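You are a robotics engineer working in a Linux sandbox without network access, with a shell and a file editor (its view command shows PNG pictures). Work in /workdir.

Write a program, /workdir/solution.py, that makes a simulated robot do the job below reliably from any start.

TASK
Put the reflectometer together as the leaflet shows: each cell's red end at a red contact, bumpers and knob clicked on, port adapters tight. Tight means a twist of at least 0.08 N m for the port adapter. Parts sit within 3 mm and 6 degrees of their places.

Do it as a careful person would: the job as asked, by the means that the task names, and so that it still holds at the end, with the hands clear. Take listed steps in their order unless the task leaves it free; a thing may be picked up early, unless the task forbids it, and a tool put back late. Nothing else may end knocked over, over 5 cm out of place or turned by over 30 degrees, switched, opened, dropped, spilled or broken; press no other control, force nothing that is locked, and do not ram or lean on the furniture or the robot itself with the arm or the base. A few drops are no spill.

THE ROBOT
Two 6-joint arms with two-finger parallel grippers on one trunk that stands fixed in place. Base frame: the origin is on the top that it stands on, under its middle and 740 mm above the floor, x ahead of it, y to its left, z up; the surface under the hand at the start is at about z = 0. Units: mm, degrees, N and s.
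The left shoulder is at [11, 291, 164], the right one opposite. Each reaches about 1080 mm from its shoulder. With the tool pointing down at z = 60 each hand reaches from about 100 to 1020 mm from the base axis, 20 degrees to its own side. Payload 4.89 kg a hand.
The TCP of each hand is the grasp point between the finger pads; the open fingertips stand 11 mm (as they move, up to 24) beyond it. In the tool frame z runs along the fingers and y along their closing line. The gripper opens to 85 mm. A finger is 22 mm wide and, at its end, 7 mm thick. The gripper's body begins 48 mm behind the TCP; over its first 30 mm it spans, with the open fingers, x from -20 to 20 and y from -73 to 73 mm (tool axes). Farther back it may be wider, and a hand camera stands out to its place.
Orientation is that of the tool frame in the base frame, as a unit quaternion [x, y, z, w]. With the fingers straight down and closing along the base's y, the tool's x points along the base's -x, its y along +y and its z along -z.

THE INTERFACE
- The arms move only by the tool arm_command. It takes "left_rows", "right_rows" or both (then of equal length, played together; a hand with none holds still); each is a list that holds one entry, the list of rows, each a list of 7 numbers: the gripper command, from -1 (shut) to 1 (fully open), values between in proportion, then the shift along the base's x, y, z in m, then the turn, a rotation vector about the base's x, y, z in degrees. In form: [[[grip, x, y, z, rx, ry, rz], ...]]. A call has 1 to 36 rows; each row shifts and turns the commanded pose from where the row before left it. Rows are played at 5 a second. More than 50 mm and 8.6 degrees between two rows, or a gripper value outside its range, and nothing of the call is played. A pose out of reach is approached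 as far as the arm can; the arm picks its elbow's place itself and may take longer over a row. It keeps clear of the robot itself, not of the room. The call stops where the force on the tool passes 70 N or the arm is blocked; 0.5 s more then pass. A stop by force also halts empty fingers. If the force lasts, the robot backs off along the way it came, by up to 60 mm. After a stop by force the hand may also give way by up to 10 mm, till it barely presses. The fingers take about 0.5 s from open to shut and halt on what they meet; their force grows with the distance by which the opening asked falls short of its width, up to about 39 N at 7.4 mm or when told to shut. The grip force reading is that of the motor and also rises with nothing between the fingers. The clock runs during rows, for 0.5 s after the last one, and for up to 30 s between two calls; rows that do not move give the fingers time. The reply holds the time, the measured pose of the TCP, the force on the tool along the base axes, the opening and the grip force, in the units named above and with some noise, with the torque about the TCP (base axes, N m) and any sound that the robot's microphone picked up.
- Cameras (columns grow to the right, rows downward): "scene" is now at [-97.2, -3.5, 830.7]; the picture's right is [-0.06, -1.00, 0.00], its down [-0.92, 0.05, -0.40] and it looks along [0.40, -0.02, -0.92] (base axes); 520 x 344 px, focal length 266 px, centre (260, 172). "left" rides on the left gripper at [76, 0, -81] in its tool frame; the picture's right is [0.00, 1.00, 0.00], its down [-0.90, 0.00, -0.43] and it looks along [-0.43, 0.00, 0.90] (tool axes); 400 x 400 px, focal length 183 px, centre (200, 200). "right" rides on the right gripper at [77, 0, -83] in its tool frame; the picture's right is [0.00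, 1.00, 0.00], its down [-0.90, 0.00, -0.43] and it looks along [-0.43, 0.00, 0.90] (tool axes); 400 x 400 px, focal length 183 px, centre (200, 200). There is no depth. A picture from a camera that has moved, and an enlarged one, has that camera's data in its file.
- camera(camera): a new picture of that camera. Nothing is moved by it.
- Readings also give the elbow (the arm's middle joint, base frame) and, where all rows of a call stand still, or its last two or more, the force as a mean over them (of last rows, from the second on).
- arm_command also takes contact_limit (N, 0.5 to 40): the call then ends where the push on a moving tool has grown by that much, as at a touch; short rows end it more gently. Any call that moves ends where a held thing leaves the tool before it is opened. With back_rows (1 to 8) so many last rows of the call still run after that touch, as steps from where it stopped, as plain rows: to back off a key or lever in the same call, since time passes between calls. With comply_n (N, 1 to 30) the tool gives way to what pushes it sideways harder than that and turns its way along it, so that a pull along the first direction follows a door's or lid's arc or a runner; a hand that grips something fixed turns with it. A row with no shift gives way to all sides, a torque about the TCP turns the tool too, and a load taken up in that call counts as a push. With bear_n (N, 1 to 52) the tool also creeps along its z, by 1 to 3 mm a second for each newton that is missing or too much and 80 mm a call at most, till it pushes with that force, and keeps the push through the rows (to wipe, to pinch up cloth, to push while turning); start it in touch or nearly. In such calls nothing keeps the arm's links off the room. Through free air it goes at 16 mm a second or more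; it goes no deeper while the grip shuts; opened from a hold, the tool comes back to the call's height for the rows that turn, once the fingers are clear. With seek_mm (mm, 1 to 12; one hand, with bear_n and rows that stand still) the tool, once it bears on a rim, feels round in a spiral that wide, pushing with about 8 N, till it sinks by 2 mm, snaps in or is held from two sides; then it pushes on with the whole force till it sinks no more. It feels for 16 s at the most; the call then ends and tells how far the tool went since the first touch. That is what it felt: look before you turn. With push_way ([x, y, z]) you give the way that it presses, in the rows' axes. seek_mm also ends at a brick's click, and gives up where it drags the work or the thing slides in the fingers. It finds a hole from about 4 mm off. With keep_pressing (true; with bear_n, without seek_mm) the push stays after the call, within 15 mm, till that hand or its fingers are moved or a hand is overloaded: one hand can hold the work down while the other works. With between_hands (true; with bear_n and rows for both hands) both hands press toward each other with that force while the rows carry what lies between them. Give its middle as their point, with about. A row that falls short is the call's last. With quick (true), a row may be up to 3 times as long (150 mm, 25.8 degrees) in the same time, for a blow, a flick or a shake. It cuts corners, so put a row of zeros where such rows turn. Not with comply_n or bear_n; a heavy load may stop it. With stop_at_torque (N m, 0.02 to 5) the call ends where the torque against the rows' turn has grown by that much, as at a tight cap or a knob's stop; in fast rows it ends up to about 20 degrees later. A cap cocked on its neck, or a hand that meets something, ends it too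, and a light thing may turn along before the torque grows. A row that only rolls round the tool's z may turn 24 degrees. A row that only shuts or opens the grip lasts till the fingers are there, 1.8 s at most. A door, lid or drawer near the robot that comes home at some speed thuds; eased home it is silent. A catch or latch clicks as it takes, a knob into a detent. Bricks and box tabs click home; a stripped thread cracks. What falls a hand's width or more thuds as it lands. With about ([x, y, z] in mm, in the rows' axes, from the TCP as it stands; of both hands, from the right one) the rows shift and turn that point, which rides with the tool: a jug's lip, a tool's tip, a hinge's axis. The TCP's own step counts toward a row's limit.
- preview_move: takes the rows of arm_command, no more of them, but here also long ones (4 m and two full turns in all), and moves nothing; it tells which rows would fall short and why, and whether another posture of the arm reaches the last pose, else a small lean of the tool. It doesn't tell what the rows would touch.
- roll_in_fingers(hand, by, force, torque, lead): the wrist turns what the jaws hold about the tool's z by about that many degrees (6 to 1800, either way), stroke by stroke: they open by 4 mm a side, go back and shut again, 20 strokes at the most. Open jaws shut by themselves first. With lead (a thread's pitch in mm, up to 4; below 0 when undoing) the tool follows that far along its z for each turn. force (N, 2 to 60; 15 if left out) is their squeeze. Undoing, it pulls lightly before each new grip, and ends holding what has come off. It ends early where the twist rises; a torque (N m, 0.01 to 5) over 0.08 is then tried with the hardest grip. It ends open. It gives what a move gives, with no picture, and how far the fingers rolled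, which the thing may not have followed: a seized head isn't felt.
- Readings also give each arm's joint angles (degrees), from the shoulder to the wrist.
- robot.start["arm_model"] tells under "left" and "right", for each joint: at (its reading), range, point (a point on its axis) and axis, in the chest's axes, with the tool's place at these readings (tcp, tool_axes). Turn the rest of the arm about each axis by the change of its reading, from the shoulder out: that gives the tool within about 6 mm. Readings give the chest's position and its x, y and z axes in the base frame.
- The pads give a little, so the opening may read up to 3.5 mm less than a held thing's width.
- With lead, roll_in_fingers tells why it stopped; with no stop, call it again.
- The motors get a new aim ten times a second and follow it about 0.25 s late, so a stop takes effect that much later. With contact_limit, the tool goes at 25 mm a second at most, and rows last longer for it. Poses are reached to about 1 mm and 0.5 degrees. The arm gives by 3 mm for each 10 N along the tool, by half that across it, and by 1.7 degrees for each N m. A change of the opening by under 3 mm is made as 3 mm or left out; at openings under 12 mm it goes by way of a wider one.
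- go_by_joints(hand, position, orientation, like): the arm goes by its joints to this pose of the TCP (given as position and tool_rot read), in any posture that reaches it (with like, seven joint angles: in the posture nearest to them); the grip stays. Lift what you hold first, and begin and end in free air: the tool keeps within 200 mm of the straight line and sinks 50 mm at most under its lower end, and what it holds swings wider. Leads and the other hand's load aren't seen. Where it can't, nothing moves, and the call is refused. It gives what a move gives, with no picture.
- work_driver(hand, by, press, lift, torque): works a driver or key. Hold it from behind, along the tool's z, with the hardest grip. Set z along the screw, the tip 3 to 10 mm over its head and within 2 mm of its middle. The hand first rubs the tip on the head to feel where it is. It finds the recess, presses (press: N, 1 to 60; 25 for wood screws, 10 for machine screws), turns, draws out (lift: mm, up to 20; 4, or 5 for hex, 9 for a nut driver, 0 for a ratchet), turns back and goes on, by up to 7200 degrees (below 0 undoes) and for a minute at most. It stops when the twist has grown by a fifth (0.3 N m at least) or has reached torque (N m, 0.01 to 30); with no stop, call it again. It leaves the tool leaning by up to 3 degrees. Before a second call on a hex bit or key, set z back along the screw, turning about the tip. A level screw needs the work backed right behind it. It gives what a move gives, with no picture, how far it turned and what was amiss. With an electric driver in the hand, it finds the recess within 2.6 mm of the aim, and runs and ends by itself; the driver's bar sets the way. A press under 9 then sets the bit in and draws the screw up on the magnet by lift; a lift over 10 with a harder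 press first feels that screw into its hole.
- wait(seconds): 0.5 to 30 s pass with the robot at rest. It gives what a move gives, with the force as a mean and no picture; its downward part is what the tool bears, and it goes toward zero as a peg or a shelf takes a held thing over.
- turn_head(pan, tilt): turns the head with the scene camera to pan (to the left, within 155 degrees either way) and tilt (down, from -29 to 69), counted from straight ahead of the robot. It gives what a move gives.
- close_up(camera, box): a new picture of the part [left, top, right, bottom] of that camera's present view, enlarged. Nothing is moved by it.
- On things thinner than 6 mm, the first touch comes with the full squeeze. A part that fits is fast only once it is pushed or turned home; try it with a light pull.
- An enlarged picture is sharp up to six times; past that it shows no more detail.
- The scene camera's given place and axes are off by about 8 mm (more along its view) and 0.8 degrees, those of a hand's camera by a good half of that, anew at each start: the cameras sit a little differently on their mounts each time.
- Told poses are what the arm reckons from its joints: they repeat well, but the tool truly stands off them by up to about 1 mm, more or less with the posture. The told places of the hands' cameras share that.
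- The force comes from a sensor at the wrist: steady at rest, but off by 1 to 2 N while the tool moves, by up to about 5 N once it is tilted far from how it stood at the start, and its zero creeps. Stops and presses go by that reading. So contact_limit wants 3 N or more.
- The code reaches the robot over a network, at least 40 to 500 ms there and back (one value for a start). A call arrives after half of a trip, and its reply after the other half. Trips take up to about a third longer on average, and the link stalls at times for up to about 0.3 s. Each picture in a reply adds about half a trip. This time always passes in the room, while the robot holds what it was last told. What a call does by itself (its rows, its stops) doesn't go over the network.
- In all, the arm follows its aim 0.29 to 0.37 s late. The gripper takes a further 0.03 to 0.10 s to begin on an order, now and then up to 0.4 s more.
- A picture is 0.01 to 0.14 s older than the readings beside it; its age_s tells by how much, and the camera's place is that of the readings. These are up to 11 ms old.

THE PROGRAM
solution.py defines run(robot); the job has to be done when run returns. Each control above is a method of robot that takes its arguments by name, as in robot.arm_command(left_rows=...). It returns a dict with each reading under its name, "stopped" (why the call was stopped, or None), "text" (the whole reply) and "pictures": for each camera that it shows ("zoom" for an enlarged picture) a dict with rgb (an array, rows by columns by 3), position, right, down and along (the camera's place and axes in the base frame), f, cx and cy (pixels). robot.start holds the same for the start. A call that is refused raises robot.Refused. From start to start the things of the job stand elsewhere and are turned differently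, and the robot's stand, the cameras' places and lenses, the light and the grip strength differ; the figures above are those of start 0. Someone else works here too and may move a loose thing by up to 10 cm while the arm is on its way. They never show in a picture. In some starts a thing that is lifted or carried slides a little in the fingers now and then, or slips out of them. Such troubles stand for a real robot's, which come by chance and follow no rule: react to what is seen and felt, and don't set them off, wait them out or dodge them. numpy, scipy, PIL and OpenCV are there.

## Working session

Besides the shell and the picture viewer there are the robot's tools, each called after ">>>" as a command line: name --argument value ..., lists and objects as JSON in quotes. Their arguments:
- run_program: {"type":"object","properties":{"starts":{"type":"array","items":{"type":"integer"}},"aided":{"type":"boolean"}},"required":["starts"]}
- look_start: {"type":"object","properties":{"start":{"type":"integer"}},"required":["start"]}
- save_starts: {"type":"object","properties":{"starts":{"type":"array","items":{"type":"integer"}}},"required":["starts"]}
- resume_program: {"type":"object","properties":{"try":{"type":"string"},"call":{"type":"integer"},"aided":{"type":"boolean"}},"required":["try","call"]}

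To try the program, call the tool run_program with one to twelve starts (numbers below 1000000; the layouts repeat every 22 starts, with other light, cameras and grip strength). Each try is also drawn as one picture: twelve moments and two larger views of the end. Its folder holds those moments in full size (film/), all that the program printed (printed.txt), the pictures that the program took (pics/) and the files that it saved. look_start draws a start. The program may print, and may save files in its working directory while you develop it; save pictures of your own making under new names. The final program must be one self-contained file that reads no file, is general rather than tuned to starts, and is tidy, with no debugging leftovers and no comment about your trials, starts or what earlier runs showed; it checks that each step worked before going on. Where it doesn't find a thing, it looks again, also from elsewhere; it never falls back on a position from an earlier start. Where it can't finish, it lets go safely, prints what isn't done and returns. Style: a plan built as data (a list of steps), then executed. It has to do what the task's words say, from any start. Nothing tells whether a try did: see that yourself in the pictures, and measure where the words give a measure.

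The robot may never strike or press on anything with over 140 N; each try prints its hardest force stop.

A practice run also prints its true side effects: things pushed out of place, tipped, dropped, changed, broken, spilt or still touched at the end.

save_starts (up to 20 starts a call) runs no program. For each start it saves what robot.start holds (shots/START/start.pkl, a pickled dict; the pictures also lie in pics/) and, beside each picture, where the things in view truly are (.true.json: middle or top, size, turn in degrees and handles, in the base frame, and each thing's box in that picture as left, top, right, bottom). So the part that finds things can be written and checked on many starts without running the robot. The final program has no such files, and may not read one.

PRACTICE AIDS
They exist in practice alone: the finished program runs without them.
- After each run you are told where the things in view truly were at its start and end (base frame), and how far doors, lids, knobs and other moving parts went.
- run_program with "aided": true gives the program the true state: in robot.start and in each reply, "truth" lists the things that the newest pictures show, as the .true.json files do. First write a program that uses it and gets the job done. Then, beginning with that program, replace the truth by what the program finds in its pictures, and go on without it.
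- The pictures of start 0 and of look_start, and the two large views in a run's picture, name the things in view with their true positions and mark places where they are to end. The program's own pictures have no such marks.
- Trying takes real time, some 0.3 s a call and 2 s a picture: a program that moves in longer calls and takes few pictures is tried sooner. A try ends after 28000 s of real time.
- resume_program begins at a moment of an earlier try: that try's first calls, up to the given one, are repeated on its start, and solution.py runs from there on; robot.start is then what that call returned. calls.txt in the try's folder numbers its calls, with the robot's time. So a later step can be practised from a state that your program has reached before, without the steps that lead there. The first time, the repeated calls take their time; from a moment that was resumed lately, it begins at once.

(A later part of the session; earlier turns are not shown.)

```bash
cd /workdir && wc -l src/*.py dev/*.py && cat src/00_head.py src/10_geometry.py src/20_parts.py
```

```text
   14 src/00_head.py
  203 src/10_geometry.py
  129 src/20_parts.py
  223 src/30_vision.py
  139 src/40_survey.py
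  233 src/50_arm.py
  439 src/60_job.py
   18 dev/ba.py
   49 dev/base.py
   25 dev/e1.py
   37 dev/e2.py
   37 dev/e3.py
   19 dev/e4.py
    6 dev/ed.py
   41 dev/fitpar.py
  107 dev/harness.py
  109 dev/off.py
    5 dev/snap.py
 1833 total
"""Assembles the reflectometer as its leaflet shows."""

import copy
import functools
import itertools
import math
from collections import namedtuple
from dataclasses import dataclass

import cv2
import numpy as np
from numpy.linalg import norm
from scipy.spatial.transform import Rotation

# --------------------------------------------------------------------------- poses

UP = np.array([0.0, 0.0, 1.0])


def spin(vector):
    return Rotation.from_rotvec(vector, degrees=True).as_matrix()


def spin_of(matrix):
    return Rotation.from_matrix(matrix[:3, :3]).as_rotvec(degrees=True)


def frame(rotation=None, position=(0, 0, 0)):
    pose = np.eye(4)
    pose[:3, 3] = position
    if rotation is not None:
        pose[:3, :3] = rotation[:3, :3]
    return pose


def at(x=0.0, y=0.0, z=0.0, yaw=0.0):
    c, s = math.cos(math.radians(yaw)), math.sin(math.radians(yaw))
    return np.array([[c, -s, 0, x], [s, c, 0, y], [0, 0, 1, z], [0, 0, 0, 1.0]])


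def inv(pose):
    return frame(pose[:3, :3].T, -pose[:3, :3].T @ pose[:3, 3])


def carry(pose, points):
    return np.asarray(points, float) @ pose[:3, :3].T + pose[:3, 3]


def unit(vectors):
    return vectors / (norm(vectors, axis=-1, keepdims=True) + 1e-12)


def wrap(angle, period=360.0):
    return (angle + period / 2) % period - period / 2


def yaw_of(pose):
    return math.degrees(math.atan2(-pose[0, 1], pose[1, 1]))


def tilt_of(pose):
    return math.degrees(math.acos(np.clip(pose[2, 2], -1, 1)))


def shifted(pose, shift):
    return frame(pose, pose[:3, 3] + shift)


def nudged(pose, step):
    """The pose shifted by step[:3] and turned by step[3:], both in its own axes."""
    return pose @ frame(spin(step[3:]), step[:3])


# --------------------------------------------------------------------------- solids

PAINT = {
    "table": (122, 127, 136), "hole": (55, 57, 62), "black": (58, 58, 62), "finger": (25, 25, 25),
    "white": (232, 230, 230), "grey": (155, 158, 164), "knob": (180, 183, 192), "glass": (160, 163, 172), "tray": (220, 214, 202),
    "steel": (212, 212, 218), "chrome": (212, 212, 218), "brass": (245, 222, 150), "gilt": (235, 195, 90),
    "orange": (240, 112, 45), "red": (205, 48, 52), "yellow": (250, 205, 60), "green": (50, 160, 72),
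    "blue": (45, 75, 200), "teal": (50, 122, 146), "board": (42, 118, 66),
}
SIDE_PAINT = {"brass": (85, 62, 20), "knob": (128, 131, 138)}
MIRRORS = ("chrome", "gilt")


class Solid:
    """A convex piece of a part: its bounding planes, and points and tangents along its edges."""

    def __init__(self, planes, points, tangents, paint, drum=None):
        self.planes, self.points, self.tangents = np.array(planes, float), points, tangents
        self.paint, self.drum = paint, drum
        self.middle = (points.max(0) + points.min(0)) / 2
        self.radius = norm(points - self.middle, axis=1).max() * 1.1 + 0.5

    def moved(self, pose):
        normals = self.planes[:, :3] @ pose[:3, :3].T
        return Solid(np.c_[normals, self.planes[:, 3] + normals @ pose[:3, 3]], carry(pose, self.points),
                     self.tangents @ pose[:3, :3].T, self.paint, self.drum and (pose @ self.drum[0], *self.drum[1:]))

    def edges(self, eye):
        """Edge points and tangents, with the outline that a drum's side has from the eye."""
        if self.drum is None or self.drum[1] < 2.5:
            return self.points, self.tangents
        foot, height, r0, r1 = self.drum
        x, y, z = carry(inv(foot), eye)
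        count = int(min(height / 2.1 + 1, 14))
        share = np.tile((np.arange(count) + 0.5) / count, 2)
        graze = math.acos(np.clip((r0 + (r1 - r0) * z / height) / (math.hypot(x, y) + 1e-6), -1, 1))
        angle = math.atan2(y, x) + np.repeat([graze, -graze], count)
        out = np.c_[np.cos(angle), np.sin(angle), 0 * angle]
        side = out * (r1 - r0) + UP * height
        return (np.vstack([self.points, carry(foot, out * r0 + side * share[:, None])]),
                np.vstack([self.tangents, unit(side) @ foot[:3, :3].T]))

    def cloud(self):
        """Points on the edges and all over the first face, which is the top."""
        normal, across = self.planes[0, :3], unit(np.cross(self.planes[0, :3], self.planes[2, :3]))
        axes = np.array([across, np.cross(normal, across)])
        spans = [np.linspace(a.min() + 0.01, a.max() - 0.01, int(min(np.ptp(a) / 3.5, 50)) + 2)
                 for a in axes @ self.points.T]
        grid = np.stack(np.meshgrid(*spans), -1).reshape(-1, 2) @ axes + normal * self.planes[0, 3]
        return np.vstack([self.points, grid[np.all(grid @ self.planes[:, :3].T < self.planes[:, 3] + 0.01, 1)]])


def prism(corners, z0, z1, paint):
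    """An upright prism over a convex, anticlockwise polygon."""
    planes, points, tangents = [[0, 0, 1, z1], [0, 0, -1, -z0]], [], []
    for a, b in zip(corners, corners[1:] + corners[:1]):
        out = unit(np.array([b[1] - a[1], a[0] - b[0]], float))
        planes.append([*out, 0, out @ a])
        lines = [((*a, z1), (*b, z1)), ((*a, z0), (*b, z0)), ((*a, z0), (*a, z1))]
        for start, end in np.array(lines[:3 if z1 - z0 > 0.5 else 1], float):
            count = int(min(norm(end - start) / 2.9 + 1, 14))
            points.append(start + np.outer((np.arange(count) + 0.7) / (count + 0.4), end - start))
            tangents.append(np.tile(unit(end - start), (count, 1)))
    return Solid(planes, np.vstack(points), np.vstack(tangents), paint)


def box(x, y, long, wide, z0, z1, paint):
    corners = [(x + i * long / 2, y + j * wide / 2) for i, j in ((1, 1), (-1, 1), (-1, -1), (1, -1))]
    return prism(corners, z0, z1, paint)


def drum(x, y, radius, z0, z1, paint, top=None):
    """An upright cylinder, or a cone's stump where the top has a radius of its own."""
    top = radius if top is None else top
    slope = (radius - top) / (z1 - z0)
    planes = [[0, 0, 1, z1], [0, 0, -1, -z0]]
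    for angle in np.linspace(0, 2 * np.pi, 24, endpoint=False):
        c, s = math.cos(angle), math.sin(angle)
        planes.append(np.array([c, s, slope, c * x + s * y + radius + slope * z0]) / math.hypot(1, slope))
    angle = np.linspace(0, 2 * np.pi, int(8.1 + 2.3 * radius), endpoint=False)
    out = np.c_[np.cos(angle), np.sin(angle), 0 * angle]
    rims = [[x, y, z1] + out * top, [x, y, z0] + out * radius][:2 if z1 - z0 > 0.5 else 1]
    tangents = np.tile(np.cross(UP, out), (len(rims), 1))
    return Solid(planes, np.vstack(rims), tangents, paint, (at(x, y, z0), z1 - z0, radius, top))


def patch(x, y, long, wide, z, paint):
    return box(x, y, long, wide, z, z + 0.05, paint)


def disc(x, y, radius, z, paint):
    return drum(x, y, radius, z, z + 0.05, paint)


def fence(x, y, long, wide, thick, z0, z1, paint):
    """Four walls round a rectangle of the given inner size."""
    return ([box(x + s * (long + thick) / 2, y, thick, wide + 2 * thick, z0, z1, paint) for s in (1, -1)]
            + [box(x, y + s * (wide + thick) / 2, long, thick, z0, z1, paint) for s in (1, -1)])


def octagon(x, y, cut):
    half = [(x, y - cut), (x - cut, y), (cut - x, y), (-x, y - cut)]
    return half + [(-a, -b) for a, b in half]


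def corners_of(x, y):
    return [(x, y), (-x, -y), (-x, y), (x, -y)]


def cast(bodies, eye, rays):
    """For unit rays from the eye into (solids, pose) bodies: the depth, shaded colour
    and body of what they meet, and whether it is a metal side that mirrors its surroundings."""
    depth, owner, mirror = np.full(len(rays), 1e6), np.full(len(rays), -1), np.zeros(len(rays), bool)
    colour = np.tile(np.array(PAINT["table"], float), (len(rays), 1))
    for index, (solids, pose) in enumerate(bodies):
        origin, ways = carry(inv(pose), eye), rays @ pose[:3, :3]
        to = np.array([solid.middle for solid in solids]) - origin
        passing = (to ** 2).sum(1) - (ways @ to.T) ** 2 < np.array([solid.radius for solid in solids]) ** 2
        for which in np.flatnonzero(passing.any(0)):
            solid, near = solids[which], np.flatnonzero(passing[:, which])
            rate = ways[near] @ solid.planes[:, :3].T + 1e-12
            reach = (solid.planes[:, 3] - solid.planes[:, :3] @ origin) / rate
            entering = np.where(rate < 0, reach, -np.inf)
            face, enter = entering.argmax(1), entering.max(1)
            hit = (enter < np.where(rate > 0, reach, np.inf).min(1)) & (enter > 0) & (enter < depth[near])
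            upward = np.clip(solid.planes[face[hit], :3] @ pose[2, :3], 0, 1)
            near = near[hit]
            depth[near], owner[near] = enter[hit], index
            mirror[near] = (upward < 0.9) & (solid.paint in MIRRORS)
            top = np.array(PAINT[solid.paint])
            side = np.array(SIDE_PAINT.get(solid.paint, 0.36 * top))
            colour[near] = side + np.outer(upward ** 2, top - side)
    return depth, colour, owner, mirror


def gap(boxes, pose, points, radii=0.0):
    """The least distance from posed boxes (low and high corners) to points or balls."""
    if not len(points):
        return np.inf
    local = carry(inv(pose), points)[:, None]
    outside = np.maximum(boxes[:, 0] - local, local - boxes[:, 1])
    distance = norm(np.maximum(outside, 0), axis=2) + np.minimum(outside.max(2), 0)
    return float((distance.min(1) - radii).min())

# --------------------------------------------------------------------------- the parts

# Where the fingertips go in a part's frame, the yaw of the hand there, the width held and a penalty.
Grip = namedtuple("Grip", "x y z yaw width cost", defaults=[0.0])


class Kind:
    """A kind of thing: its model with the origin under its middle, its colour and its grips.

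    It looks the same after each turn by period degrees; 0 means that it is round.
    """

    def __init__(self, name, solids, tint, period, grips=(), count=1):
        self.name, self.solids, self.tint, self.period = name, solids, tint, period
        self.grips, self.count = grips, count
        self.cloud = np.vstack([solid.cloud() for solid in solids])
        self.bounds = np.array([[self.cloud.min(0), self.cloud.max(0)]])
        self.size = np.ptp(self.cloud, axis=0)
        self.radius = norm(self.cloud[:, :2], axis=1).max()
        self.turns = np.array([name != "cell", 1, period > 0], float)

    def freedom(self, shift, turn):
        return (*shift, *(self.turns * turn))


POSTS = corners_of(98, 56)
BAYS = [(-66, 1), (-34, -1), (-2, 1)]
KEYS = {"green": (36, -6), "yellow": (64, -6), "blue": (36, -33), "red": (64, -33)}
PORTS = [(-56, 40), (-16, 40)]
SHAFT = (50, 27)


def back_shell():
    outer, inner = octagon(98, 56, 18), octagon(95, 53, 16.8)
    solids = [prism(inner, 0, 3, "black")]
    solids += [prism([outer[i - 1], outer[i], inner[i], inner[i - 1]], 0, 27, "black") for i in range(8)]
    for x, y in POSTS:
        solids += [drum(x, y, 12, 0, 27, "orange"), drum(x, y, 3, 27, 43, "chrome"),
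                   drum(x, y, 3, 43, 44, "chrome", 2.3)]
    for x, y in corners_of(72, 44):
        solids += [drum(x, y, 4, 3, 24, "black"), drum(x, y, 1.7, 24, 31, "gilt", 1.1)]
    for x, red in BAYS:
        solids += [box(x, 35.2 * red, 14, 4, 3, 20, "red"), box(x, -35.2 * red, 14, 4, 3, 20, "chrome"),
                   patch(x, 22.6 * red, 7, 1.9, 3, "white"), patch(x, 22.6 * red, 1.9, 7, 3, "white"),
                   patch(x, -19.4 * red, 6.6, 3.3, 3, "white")]
        solids += [box(x + a, b, 3, 3, 3, 13, "black") for a, b in corners_of(11.1, 24)]
    return solids + fence(34, 0, 27, 61, 2.4, 3, 8, "grey") + fence(72, 0, 23, 39, 2.4, 3, 8, "grey")


def keypad_board():
    solids = [box(0, 0, 160, 100, 0, 2, "board"), *fence(-32, -4, 88.8, 56.8, 2.4, 2, 5, "white"),
              box(*SHAFT, 16, 16, 2, 11, "chrome"), drum(*SHAFT, 2.3, 11, 26.4, "gilt"),
              box(7, 41, 30, 14, 2, 12, "chrome")]
    solids += [disc(x, y, 2.6, 2, "hole") for x, y in corners_of(72, 44)]
    solids += [disc(*KEYS[colour], 10, 2, colour) for colour in ("green", "yellow", "red")]
    for x, y in KEYS.values():
        solids += [drum(x, y, 2.5, 2, 7, "white"), drum(x, y, 2.5, 7, 8, "white", 1.8)]
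    chips = [(-44, 39, 14, 12), (-24, 39, 10, 10), (-50, -42, 14, 8), (-28, -42, 10, 8), (-8, -42, 14, 8)]
    return solids + [box(*chip, 2, 3.2, "black") for chip in chips]


def front_shell():
    solids = [prism(octagon(98, 56, 18.5), 0, 13, "teal"), patch(-32, -4, 82, 50, 13, "hole"),
              disc(*SHAFT, 4.2, 13, "hole"), box(-36, 40.5, 66, 21, 13, 22, "teal")]
    for x, y in POSTS:
        solids += [drum(x, y, 10.8, 0, 6, "teal"), disc(x, y, 4, 6, "hole")]
    solids += [disc(x, y, 8, 13, "hole") for x, y in KEYS.values()]
    return solids + [drum(x, y, 3.1, 22, 28, "chrome") for x, y in PORTS]


def cell():
    lying = frame(spin([0, 90, 0]), (0, 0, 9))
    return [solid.moved(lying) for solid in (drum(0, 0, 9, -32, 19.5, "green"), drum(0, 0, 9, 19.5, 31.5, "red"),
                                             drum(0, 0, 7, -32.5, -32, "chrome"), drum(0, 0, 3, 31.5, 32.5, "chrome"))]


def key_cap(colour):
    solids = [drum(0, 0, 9, 0, 2, colour), drum(0, 0, 7, 2, 16.8, colour), drum(0, 0, 7, 16.8, 19, colour, 5.3)]
    return Kind(colour + " key cap", solids, colour, 0, [Grip(0, 0, 6, 0, 14)])


def cell_tray():
    pegs = [box(x + a, b, 3, 3, 6, 16, "tray") for x in (-38, 0, 38) for a, b in corners_of(11.3, 24)]
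    return [box(0, 0, 126, 80, 0, 6, "tray"), *pegs]


BACK = Kind("back shell", back_shell(), "orange", 360)
CELL = Kind("cell", cell(), "green", 360, [Grip(x, 0, 3, 0, 18, abs(x) / 4) for x in (0, 7, -7)], 3)
LASER = Kind("laser module", [box(0, 0, 60, 26, 0, 17, "steel")], "pale", 180,
             [Grip(0, 0, 7, 0, 26), Grip(0, 0, 7, 90, 60, 1)])
DETECTOR = Kind("detector module", [box(0, 0, 38, 22, 0, 17, "brass")], "yellow pale", 180,
                [Grip(0, 0, 7, 0, 22), Grip(0, 0, 7, 90, 38)])
BOARD = Kind("keypad board", keypad_board(), "green", 360, [Grip(7, 41, 4, 90, 30)])
DISPLAY = Kind("display module", [box(0, 0, 88, 56, 0, 11, "steel"), patch(0, 0, 84, 52, 11, "glass")],
               "pale", 180, [Grip(0, 0, 4.5, 0, 56)])
CAPS = {colour: key_cap(colour) for colour in KEYS}
FRONT = Kind("front shell", front_shell(), "teal", 360, [Grip(-13, 40.5, 14.3, 0, 21)])
BUMPER = Kind("corner bumper", [drum(0, 0, 12, 0, 13, "orange"), drum(0, 0, 12, 13, 16, "orange", 9.5)],
              "orange", 0, [Grip(0, 0, 3, 0, 24)], 4)
ADAPTER = Kind("port adapter", [drum(0, 0, 9.5, 0, 12, "steel"), drum(0, 0, 5, 12, 18, "chrome"),
                                drum(0, 0, 5, 18, 19, "chrome", 4.2), disc(0, 0, 1.4, 19, "finger")],
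               "pale", 0, [Grip(0, 0, 3, 0, 19.5)], 2)
KNOB = Kind("jog knob", [drum(0, 0, 11.7, 0, 12.5, "grey"), drum(0, 0, 11.7, 12.5, 14.5, "grey", 10.2)],
            "pale", 0, [Grip(0, 0, 3, 0, 23.5)])
TRAY = Kind("cell tray", cell_tray(), "bright warm", 180)
STAND = Kind("board stand", [box(0, 0, 120, 72, 0, 4, "tray"), box(55, 0, 10, 72, 4, 16, "tray"),
                             box(-55, 0, 10, 72, 4, 16, "tray")], "bright warm", 180)
LEAFLET_SLOPE, LEAFLET_FACE = frame(spin([0, -55, 0])), np.array([[(0, -210, 0), (322, 210, 3)]])
LEAFLET = Kind("leaflet", [box(161, 0, 322, 420, 0, 3, "tray").moved(LEAFLET_SLOPE)], "warm", 360)
LOOSE = [FRONT, BOARD, CELL, TRAY, STAND, DISPLAY, LASER, DETECTOR, *CAPS.values(), BUMPER, ADAPTER, KNOB]

# --------------------------------------------------------------------------- the plan

# A part, the part that takes it, its place on that, the depth of the fit (mm) and how it is made fast.
Step = namedtuple("Step", "kind base seat depth finish")

PLAN = [
    *(Step(CELL, BACK, at(x, 0, 3, 90 * red), 17, "lay") for x, red in BAYS),
    Step(LASER, BACK, at(34, 0, 3, 90), 5, "lay"),
    Step(DETECTOR, BACK, at(72, 0, 3, 90), 5, "lay"),
    Step(BOARD, BACK, at(0, 0, 24), 7, "lay"),
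    *(Step(CAPS[colour], BOARD, at(*KEYS[colour], 2), 6, "lay") for colour in ("red", "blue", "yellow", "green")),
    Step(DISPLAY, BOARD, at(-32, -4, 2), 3, "lay"),
    Step(FRONT, BACK, at(0, 0, 27), 17, "lay"),
    *(Step(BUMPER, BACK, at(x, y, 33), 11, "click") for x, y in POSTS),
    *(Step(ADAPTER, FRONT, at(x, y, 22), 6, "screw") for x, y in PORTS),
    Step(KNOB, BOARD, at(*SHAFT, 18), 8.5, "click"),
]
```

```bash
cd /workdir && cat src/30_vision.py
```

```text
# --------------------------------------------------------------------------- fitting models to pictures

def features(rgb):
    """Brightness and two colour opponents, scaled so that shading counts for less than hue."""
    r, g, b = np.moveaxis(np.asarray(rgb, np.float32), -1, 0)
    level = np.maximum(np.maximum(r, g), b) + 25
    return np.stack([0.5 * np.log(level), (r - g) / level, ((r + g) / 2 - b) / level], -1)


class View:
    """A picture with its camera's pose, corrected by the error of the camera's mount."""

    def __init__(self, picture, mount, gain=1.0):
        left, _, right = np.linalg.svd(np.column_stack([picture[k] for k in ("right", "down", "along")]))
        self.told = frame(left @ right, picture["position"])
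        self.focal, self.centre = picture["f"], np.array([picture["cx"], picture["cy"]]) - 0.5
        self.robot = []
        rgb = np.asarray(picture["rgb"], np.float32)
        glare = np.clip((rgb.min(2, keepdims=True) - 215) / 30, 0, 1)
        self.set_colours(rgb * np.float32(gain + glare * (np.max(gain) - gain)))
        self.set_mount(mount)

    def set_colours(self, rgb):
        self.rgb, self.size = rgb, np.array(rgb.shape[1::-1])
        self.traits = features(cv2.GaussianBlur(rgb, (0, 0), 0.8))

    def set_mount(self, mount):
        self.pose = self.told @ mount
        self.eye = self.pose[:3, 3]

    def shrunk(self, factor):
        if factor < 1.2:
            return self
        small = copy.copy(self)
        small.set_colours(cv2.resize(self.rgb, None, fx=1 / factor, fy=1 / factor, interpolation=cv2.INTER_AREA))
        small.focal, small.centre = self.focal / factor, (self.centre + 0.5) / factor - 0.5
        return small

    def unshaded(self):
        flat = copy.copy(self)
        flat.set_colours(self.rgb * 130 / (self.rgb.max(2, keepdims=True) + 5))
        return flat

    def unbounded(self):
        """The same camera with no edge to its picture and no robot in it, to count what could show."""
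        wide = copy.copy(self)
        wide.centre, wide.size, wide.robot = self.centre + 1e4, self.size + 2e4, []
        return wide

    def project(self, points):
        local = (np.asarray(points, float) - self.eye) @ self.pose[:3, :3]
        return local[..., :2] / np.maximum(local[..., 2:], 1.0) * self.focal + self.centre

    def scale(self, points):
        """Pixels for each mm at these points."""
        return self.focal / np.maximum((np.asarray(points, float) - self.eye) @ self.pose[:3, 2], 1.0)

    def rays(self, pixels):
        flat = (np.asarray(pixels, float) - self.centre) / self.focal
        return unit(np.concatenate([flat, np.ones_like(flat[..., :1])], -1)) @ self.pose[:3, :3].T

    def on_plane(self, pixels, z):
        rays = self.rays(pixels)
        return self.eye + rays * ((z - self.eye[2]) / np.minimum(rays[..., 2:], -1e-3))

    def inside(self, pixels, margin=0):
        return np.all((pixels >= margin) & (pixels <= self.size - 1 - margin), -1)


def sample(image, pixels):
    return cv2.remap(image, np.asarray(pixels, np.float32), None, cv2.INTER_LINEAR,
                     borderMode=cv2.BORDER_REPLICATE)


class Outline:
    """The edges of a posed model that a view should show, each with the contrast to be expected."""

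    def __init__(self, view, solids, pose, others, most=1500):
        eye = carry(inv(pose), view.eye)
        points, tangents = (np.vstack(each) for each in zip(*(solid.edges(eye) for solid in solids)))
        world = carry(pose, points)
        pixels, scale = view.project(world), view.scale(world)
        along = view.project(world + tangents @ pose[:3, :3].T) - pixels
        normals = unit(along[:, ::-1] * [1, -1])
        index = np.flatnonzero(view.inside(pixels, 4) & (norm(along, axis=1) > 0.25 * scale))
        aside = normals[index] * np.maximum(0.4 * scale[index], 0.8)[:, None]
        rays = view.rays(np.vstack([pixels[index] + aside, pixels[index] - aside]))
        depth, colour, owner, mirror = cast([(solids, pose), *others, *view.robot], view.eye, rays)
        behind = depth.reshape(2, -1) - norm(world[index] - view.eye, axis=1)
        slack = 1.5 + 2.0 / scale[index]
        own = (owner.reshape(2, -1) == 0) & (abs(behind) < 2 * slack)
        free = own | (behind > -slack)
        sides = features(colour).reshape(2, -1, 3)
        contrast = sides[0] - sides[1]
        crease = own.all(0) & (norm(contrast[:, 1:], axis=1) < 0.2)
        rim = crease & (sides[..., 0].max(0) > 2.65)
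        keep = own.any(0) & free.all(0) & (norm(contrast, axis=1) > 0.07)
        keep &= rim | ~mirror.reshape(2, -1).any(0)
        keep &= np.cumsum(keep) % (keep.sum() // most + 1) == 0
        self.view, self.index = view, index[keep]
        self.points, self.normals, self.scale = points[self.index], normals[self.index], scale[self.index]
        self.strength = np.minimum(norm(contrast[keep], axis=1), 0.45)
        self.way = unit(contrast[keep]).astype(np.float32)

    def response(self, pixels, normals):
        """How much of the expected contrast shows at pixels (edges by trials by 2)."""
        traits = self.view.traits
        change = sample(traits, pixels + 1.5 * normals) - sample(traits, pixels - 1.5 * normals)
        wanted = np.einsum("etc,ec->et", change, self.way)
        stray = np.sqrt(np.maximum(np.einsum("etc,etc->et", change, change) - wanted ** 2, 0))
        return (wanted - 0.4 * stray) / self.strength[:, None]

    def match(self, pose, reach):
        """The pixel at which each edge is found within reach (mm), and whether it is."""
        pixels = self.view.project(carry(pose, self.points))
        span = np.maximum(reach * self.scale, 1.5)
        steps = np.arange(-math.ceil(2 * span.max()) - 3, math.ceil(2 * span.max()) + 4) / 2
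        normals = self.normals[:, None]
        line = pixels[:, None] + steps[:, None] * normals
        response = self.response(line, normals)
        peak = (response >= np.roll(response, 1, 1)) & (response >= np.roll(response, -1, 1))
        away = abs(steps) / span[:, None]
        merit = np.where(peak & (away <= 1), np.minimum(response, 0.8) * (1 - 0.4 * away), 0)
        best, rows = merit.argmax(1), np.arange(len(pixels))
        found = (merit[rows, best] > 0) & (response[rows, best] > np.maximum(0.2, 0.025 / self.strength))
        slope = norm(sample(self.view.rgb, line + normals) - sample(self.view.rgb, line - normals), axis=-1)
        slope = slope * (abs(steps - steps[best][:, None]) <= 1.5)
        weight = np.maximum(slope - 0.6 * slope.max(1, keepdims=True), 0) + 1e-9
        return pixels + self.normals * (weight @ steps / weight.sum(1))[:, None], found


def sweep(view, solids, pose, others, reach, swing=0.0, rise=0.0):
    """The pose within reach (mm), swing (degrees of yaw) and rise (mm) where most edges show, and their share."""
    scale = float(view.scale(pose[:3, 3]))
    step = max(1.6 / scale, reach / 12)
    outline = Outline(view.shrunk(step * scale / 1.6), solids, pose, others, most=240)
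    if len(outline.points) < 8:
        return pose, 0.0
    size = max(norm(outline.points, axis=1).max(), 1)
    toward = (view.eye - pose[:3, 3]) / max(view.eye[2] - pose[2, 3], 50)

    def steps(limit, stride):
        return np.arange(-int(limit / stride), int(limit / stride) + 1) * stride

    shifts = np.array([(x, y, 0) for x in steps(reach, step) for y in steps(reach, step)
                       if math.hypot(x, y) <= reach + step / 2])
    best, most = pose, -np.inf
    for lift in steps(rise, 1.3 * step / size * (view.eye[2] - pose[2, 3])):
        for yaw in steps(swing, math.degrees(1.3 * step / size)):
            trial = frame(at(yaw=yaw) @ pose, pose[:3, 3] + lift * toward)
            pixels = outline.view.project(carry(trial, outline.points)[:, None] + shifts)
            merit = outline.strength @ np.clip(outline.response(pixels, outline.normals[:, None]), -0.15, 0.7)
            if merit.max() > most:
                best, most = shifted(trial, shifts[merit.argmax()]), merit.max()
    return best, most / outline.strength.sum() / 0.7


def edge_equations(outline, pose, targets):
    """Distances (mm) from model edges to found ones, and their slopes by part pose and by mount."""
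    view = outline.view
    world = carry(pose, outline.points)
    local = carry(inv(view.pose), world)
    misses = np.sum((targets - view.project(world)) * outline.normals, 1) / outline.scale
    slope = np.c_[outline.normals, -np.sum(outline.normals * local[:, :2], 1) / local[:, 2]]
    own = slope @ view.pose[:3, :3].T @ pose[:3, :3]
    return misses, np.c_[own, np.radians(np.cross(outline.points, own)),
                         -slope, -np.radians(np.cross(local, slope))]


Fit = namedtuple("Fit", "pose support edges mount")
FLAT = (20, 20, 0, 0, 0, 20)


def fit(views, solids, pose, others=(), freedom=FLAT, reach=2.0, mount_freedom=(0,) * 6):
    """Fits a model to its edges in the views.

    The freedoms say how far (mm, degrees) the part's pose and the camera's mount may be off.
    The support is the share of the expected edges that show where the fitted model has them.
    """
    spread = np.array([*freedom, *mount_freedom], float)
    mount, moved = inv(views[0].told) @ views[0].pose, np.zeros(12)
    support, edges = 0.0, 0
    for searches in ((reach, 0.6 * reach), (0.4 * reach, 0.6)):
        outlines = [o for o in (Outline(view, solids, pose, others) for view in views) if len(o.points)]
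        edges = sum(len(o.points) for o in outlines)
        if edges < 8:
            return Fit(pose, 0.0, edges, mount)
        strength = np.concatenate([o.strength for o in outlines])
        grain = np.concatenate([np.maximum(0.7 / o.scale, 0.25) for o in outlines])
        for search in searches:
            targets, found = zip(*(o.match(pose, search) for o in outlines))
            found = np.concatenate(found)
            for _ in range(4):
                parts = [edge_equations(o, pose, t) for o, t in zip(outlines, targets)]
                misses, slopes = (np.concatenate(each) for each in zip(*parts))
                limit = np.maximum(grain, 0.4 * search)
                weight = found * strength / (1 + (misses / limit) ** 2) ** 2 / grain ** 2
                slopes = slopes * spread
                step = np.linalg.solve(slopes.T @ (slopes * weight[:, None]) + np.eye(12),
                                       slopes.T @ (weight * misses) - moved)
                moved += step
                step *= spread
                pose = nudged(pose, step[:6])
                if any(mount_freedom):
                    mount = mount @ frame(spin(step[9:]), step[6:9])
                    for view in views:
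                        view.set_mount(mount)
        support = float(strength @ (found & (abs(misses) < 1.6 * grain)) / strength.sum())
    return Fit(pose, support, edges, mount)


def likeness(view, solids, pose, others):
    """The share of a posed model's visible surface that has the hue which the model gives it."""
    pixels = view.project(carry(pose, np.vstack([solid.points for solid in solids])))
    grid = np.stack(np.meshgrid(*np.linspace(pixels.min(0), pixels.max(0), 22).T), -1).reshape(-1, 2)
    grid = grid[view.inside(grid)]
    _, colour, owner, mirror = cast([(solids, pose), *others, *view.robot], view.eye, view.rays(grid))
    own = (owner == 0) & ~mirror
    if own.sum() < 20:
        return 0.0
    seen, expected = sample(view.traits, grid[None, own])[0, :, 1:], features(colour[own])[:, 1:]
    return float(np.mean(norm(seen - expected, axis=1) < 0.16 + np.minimum(0.7 * norm(expected, axis=1), 0.3)))
```

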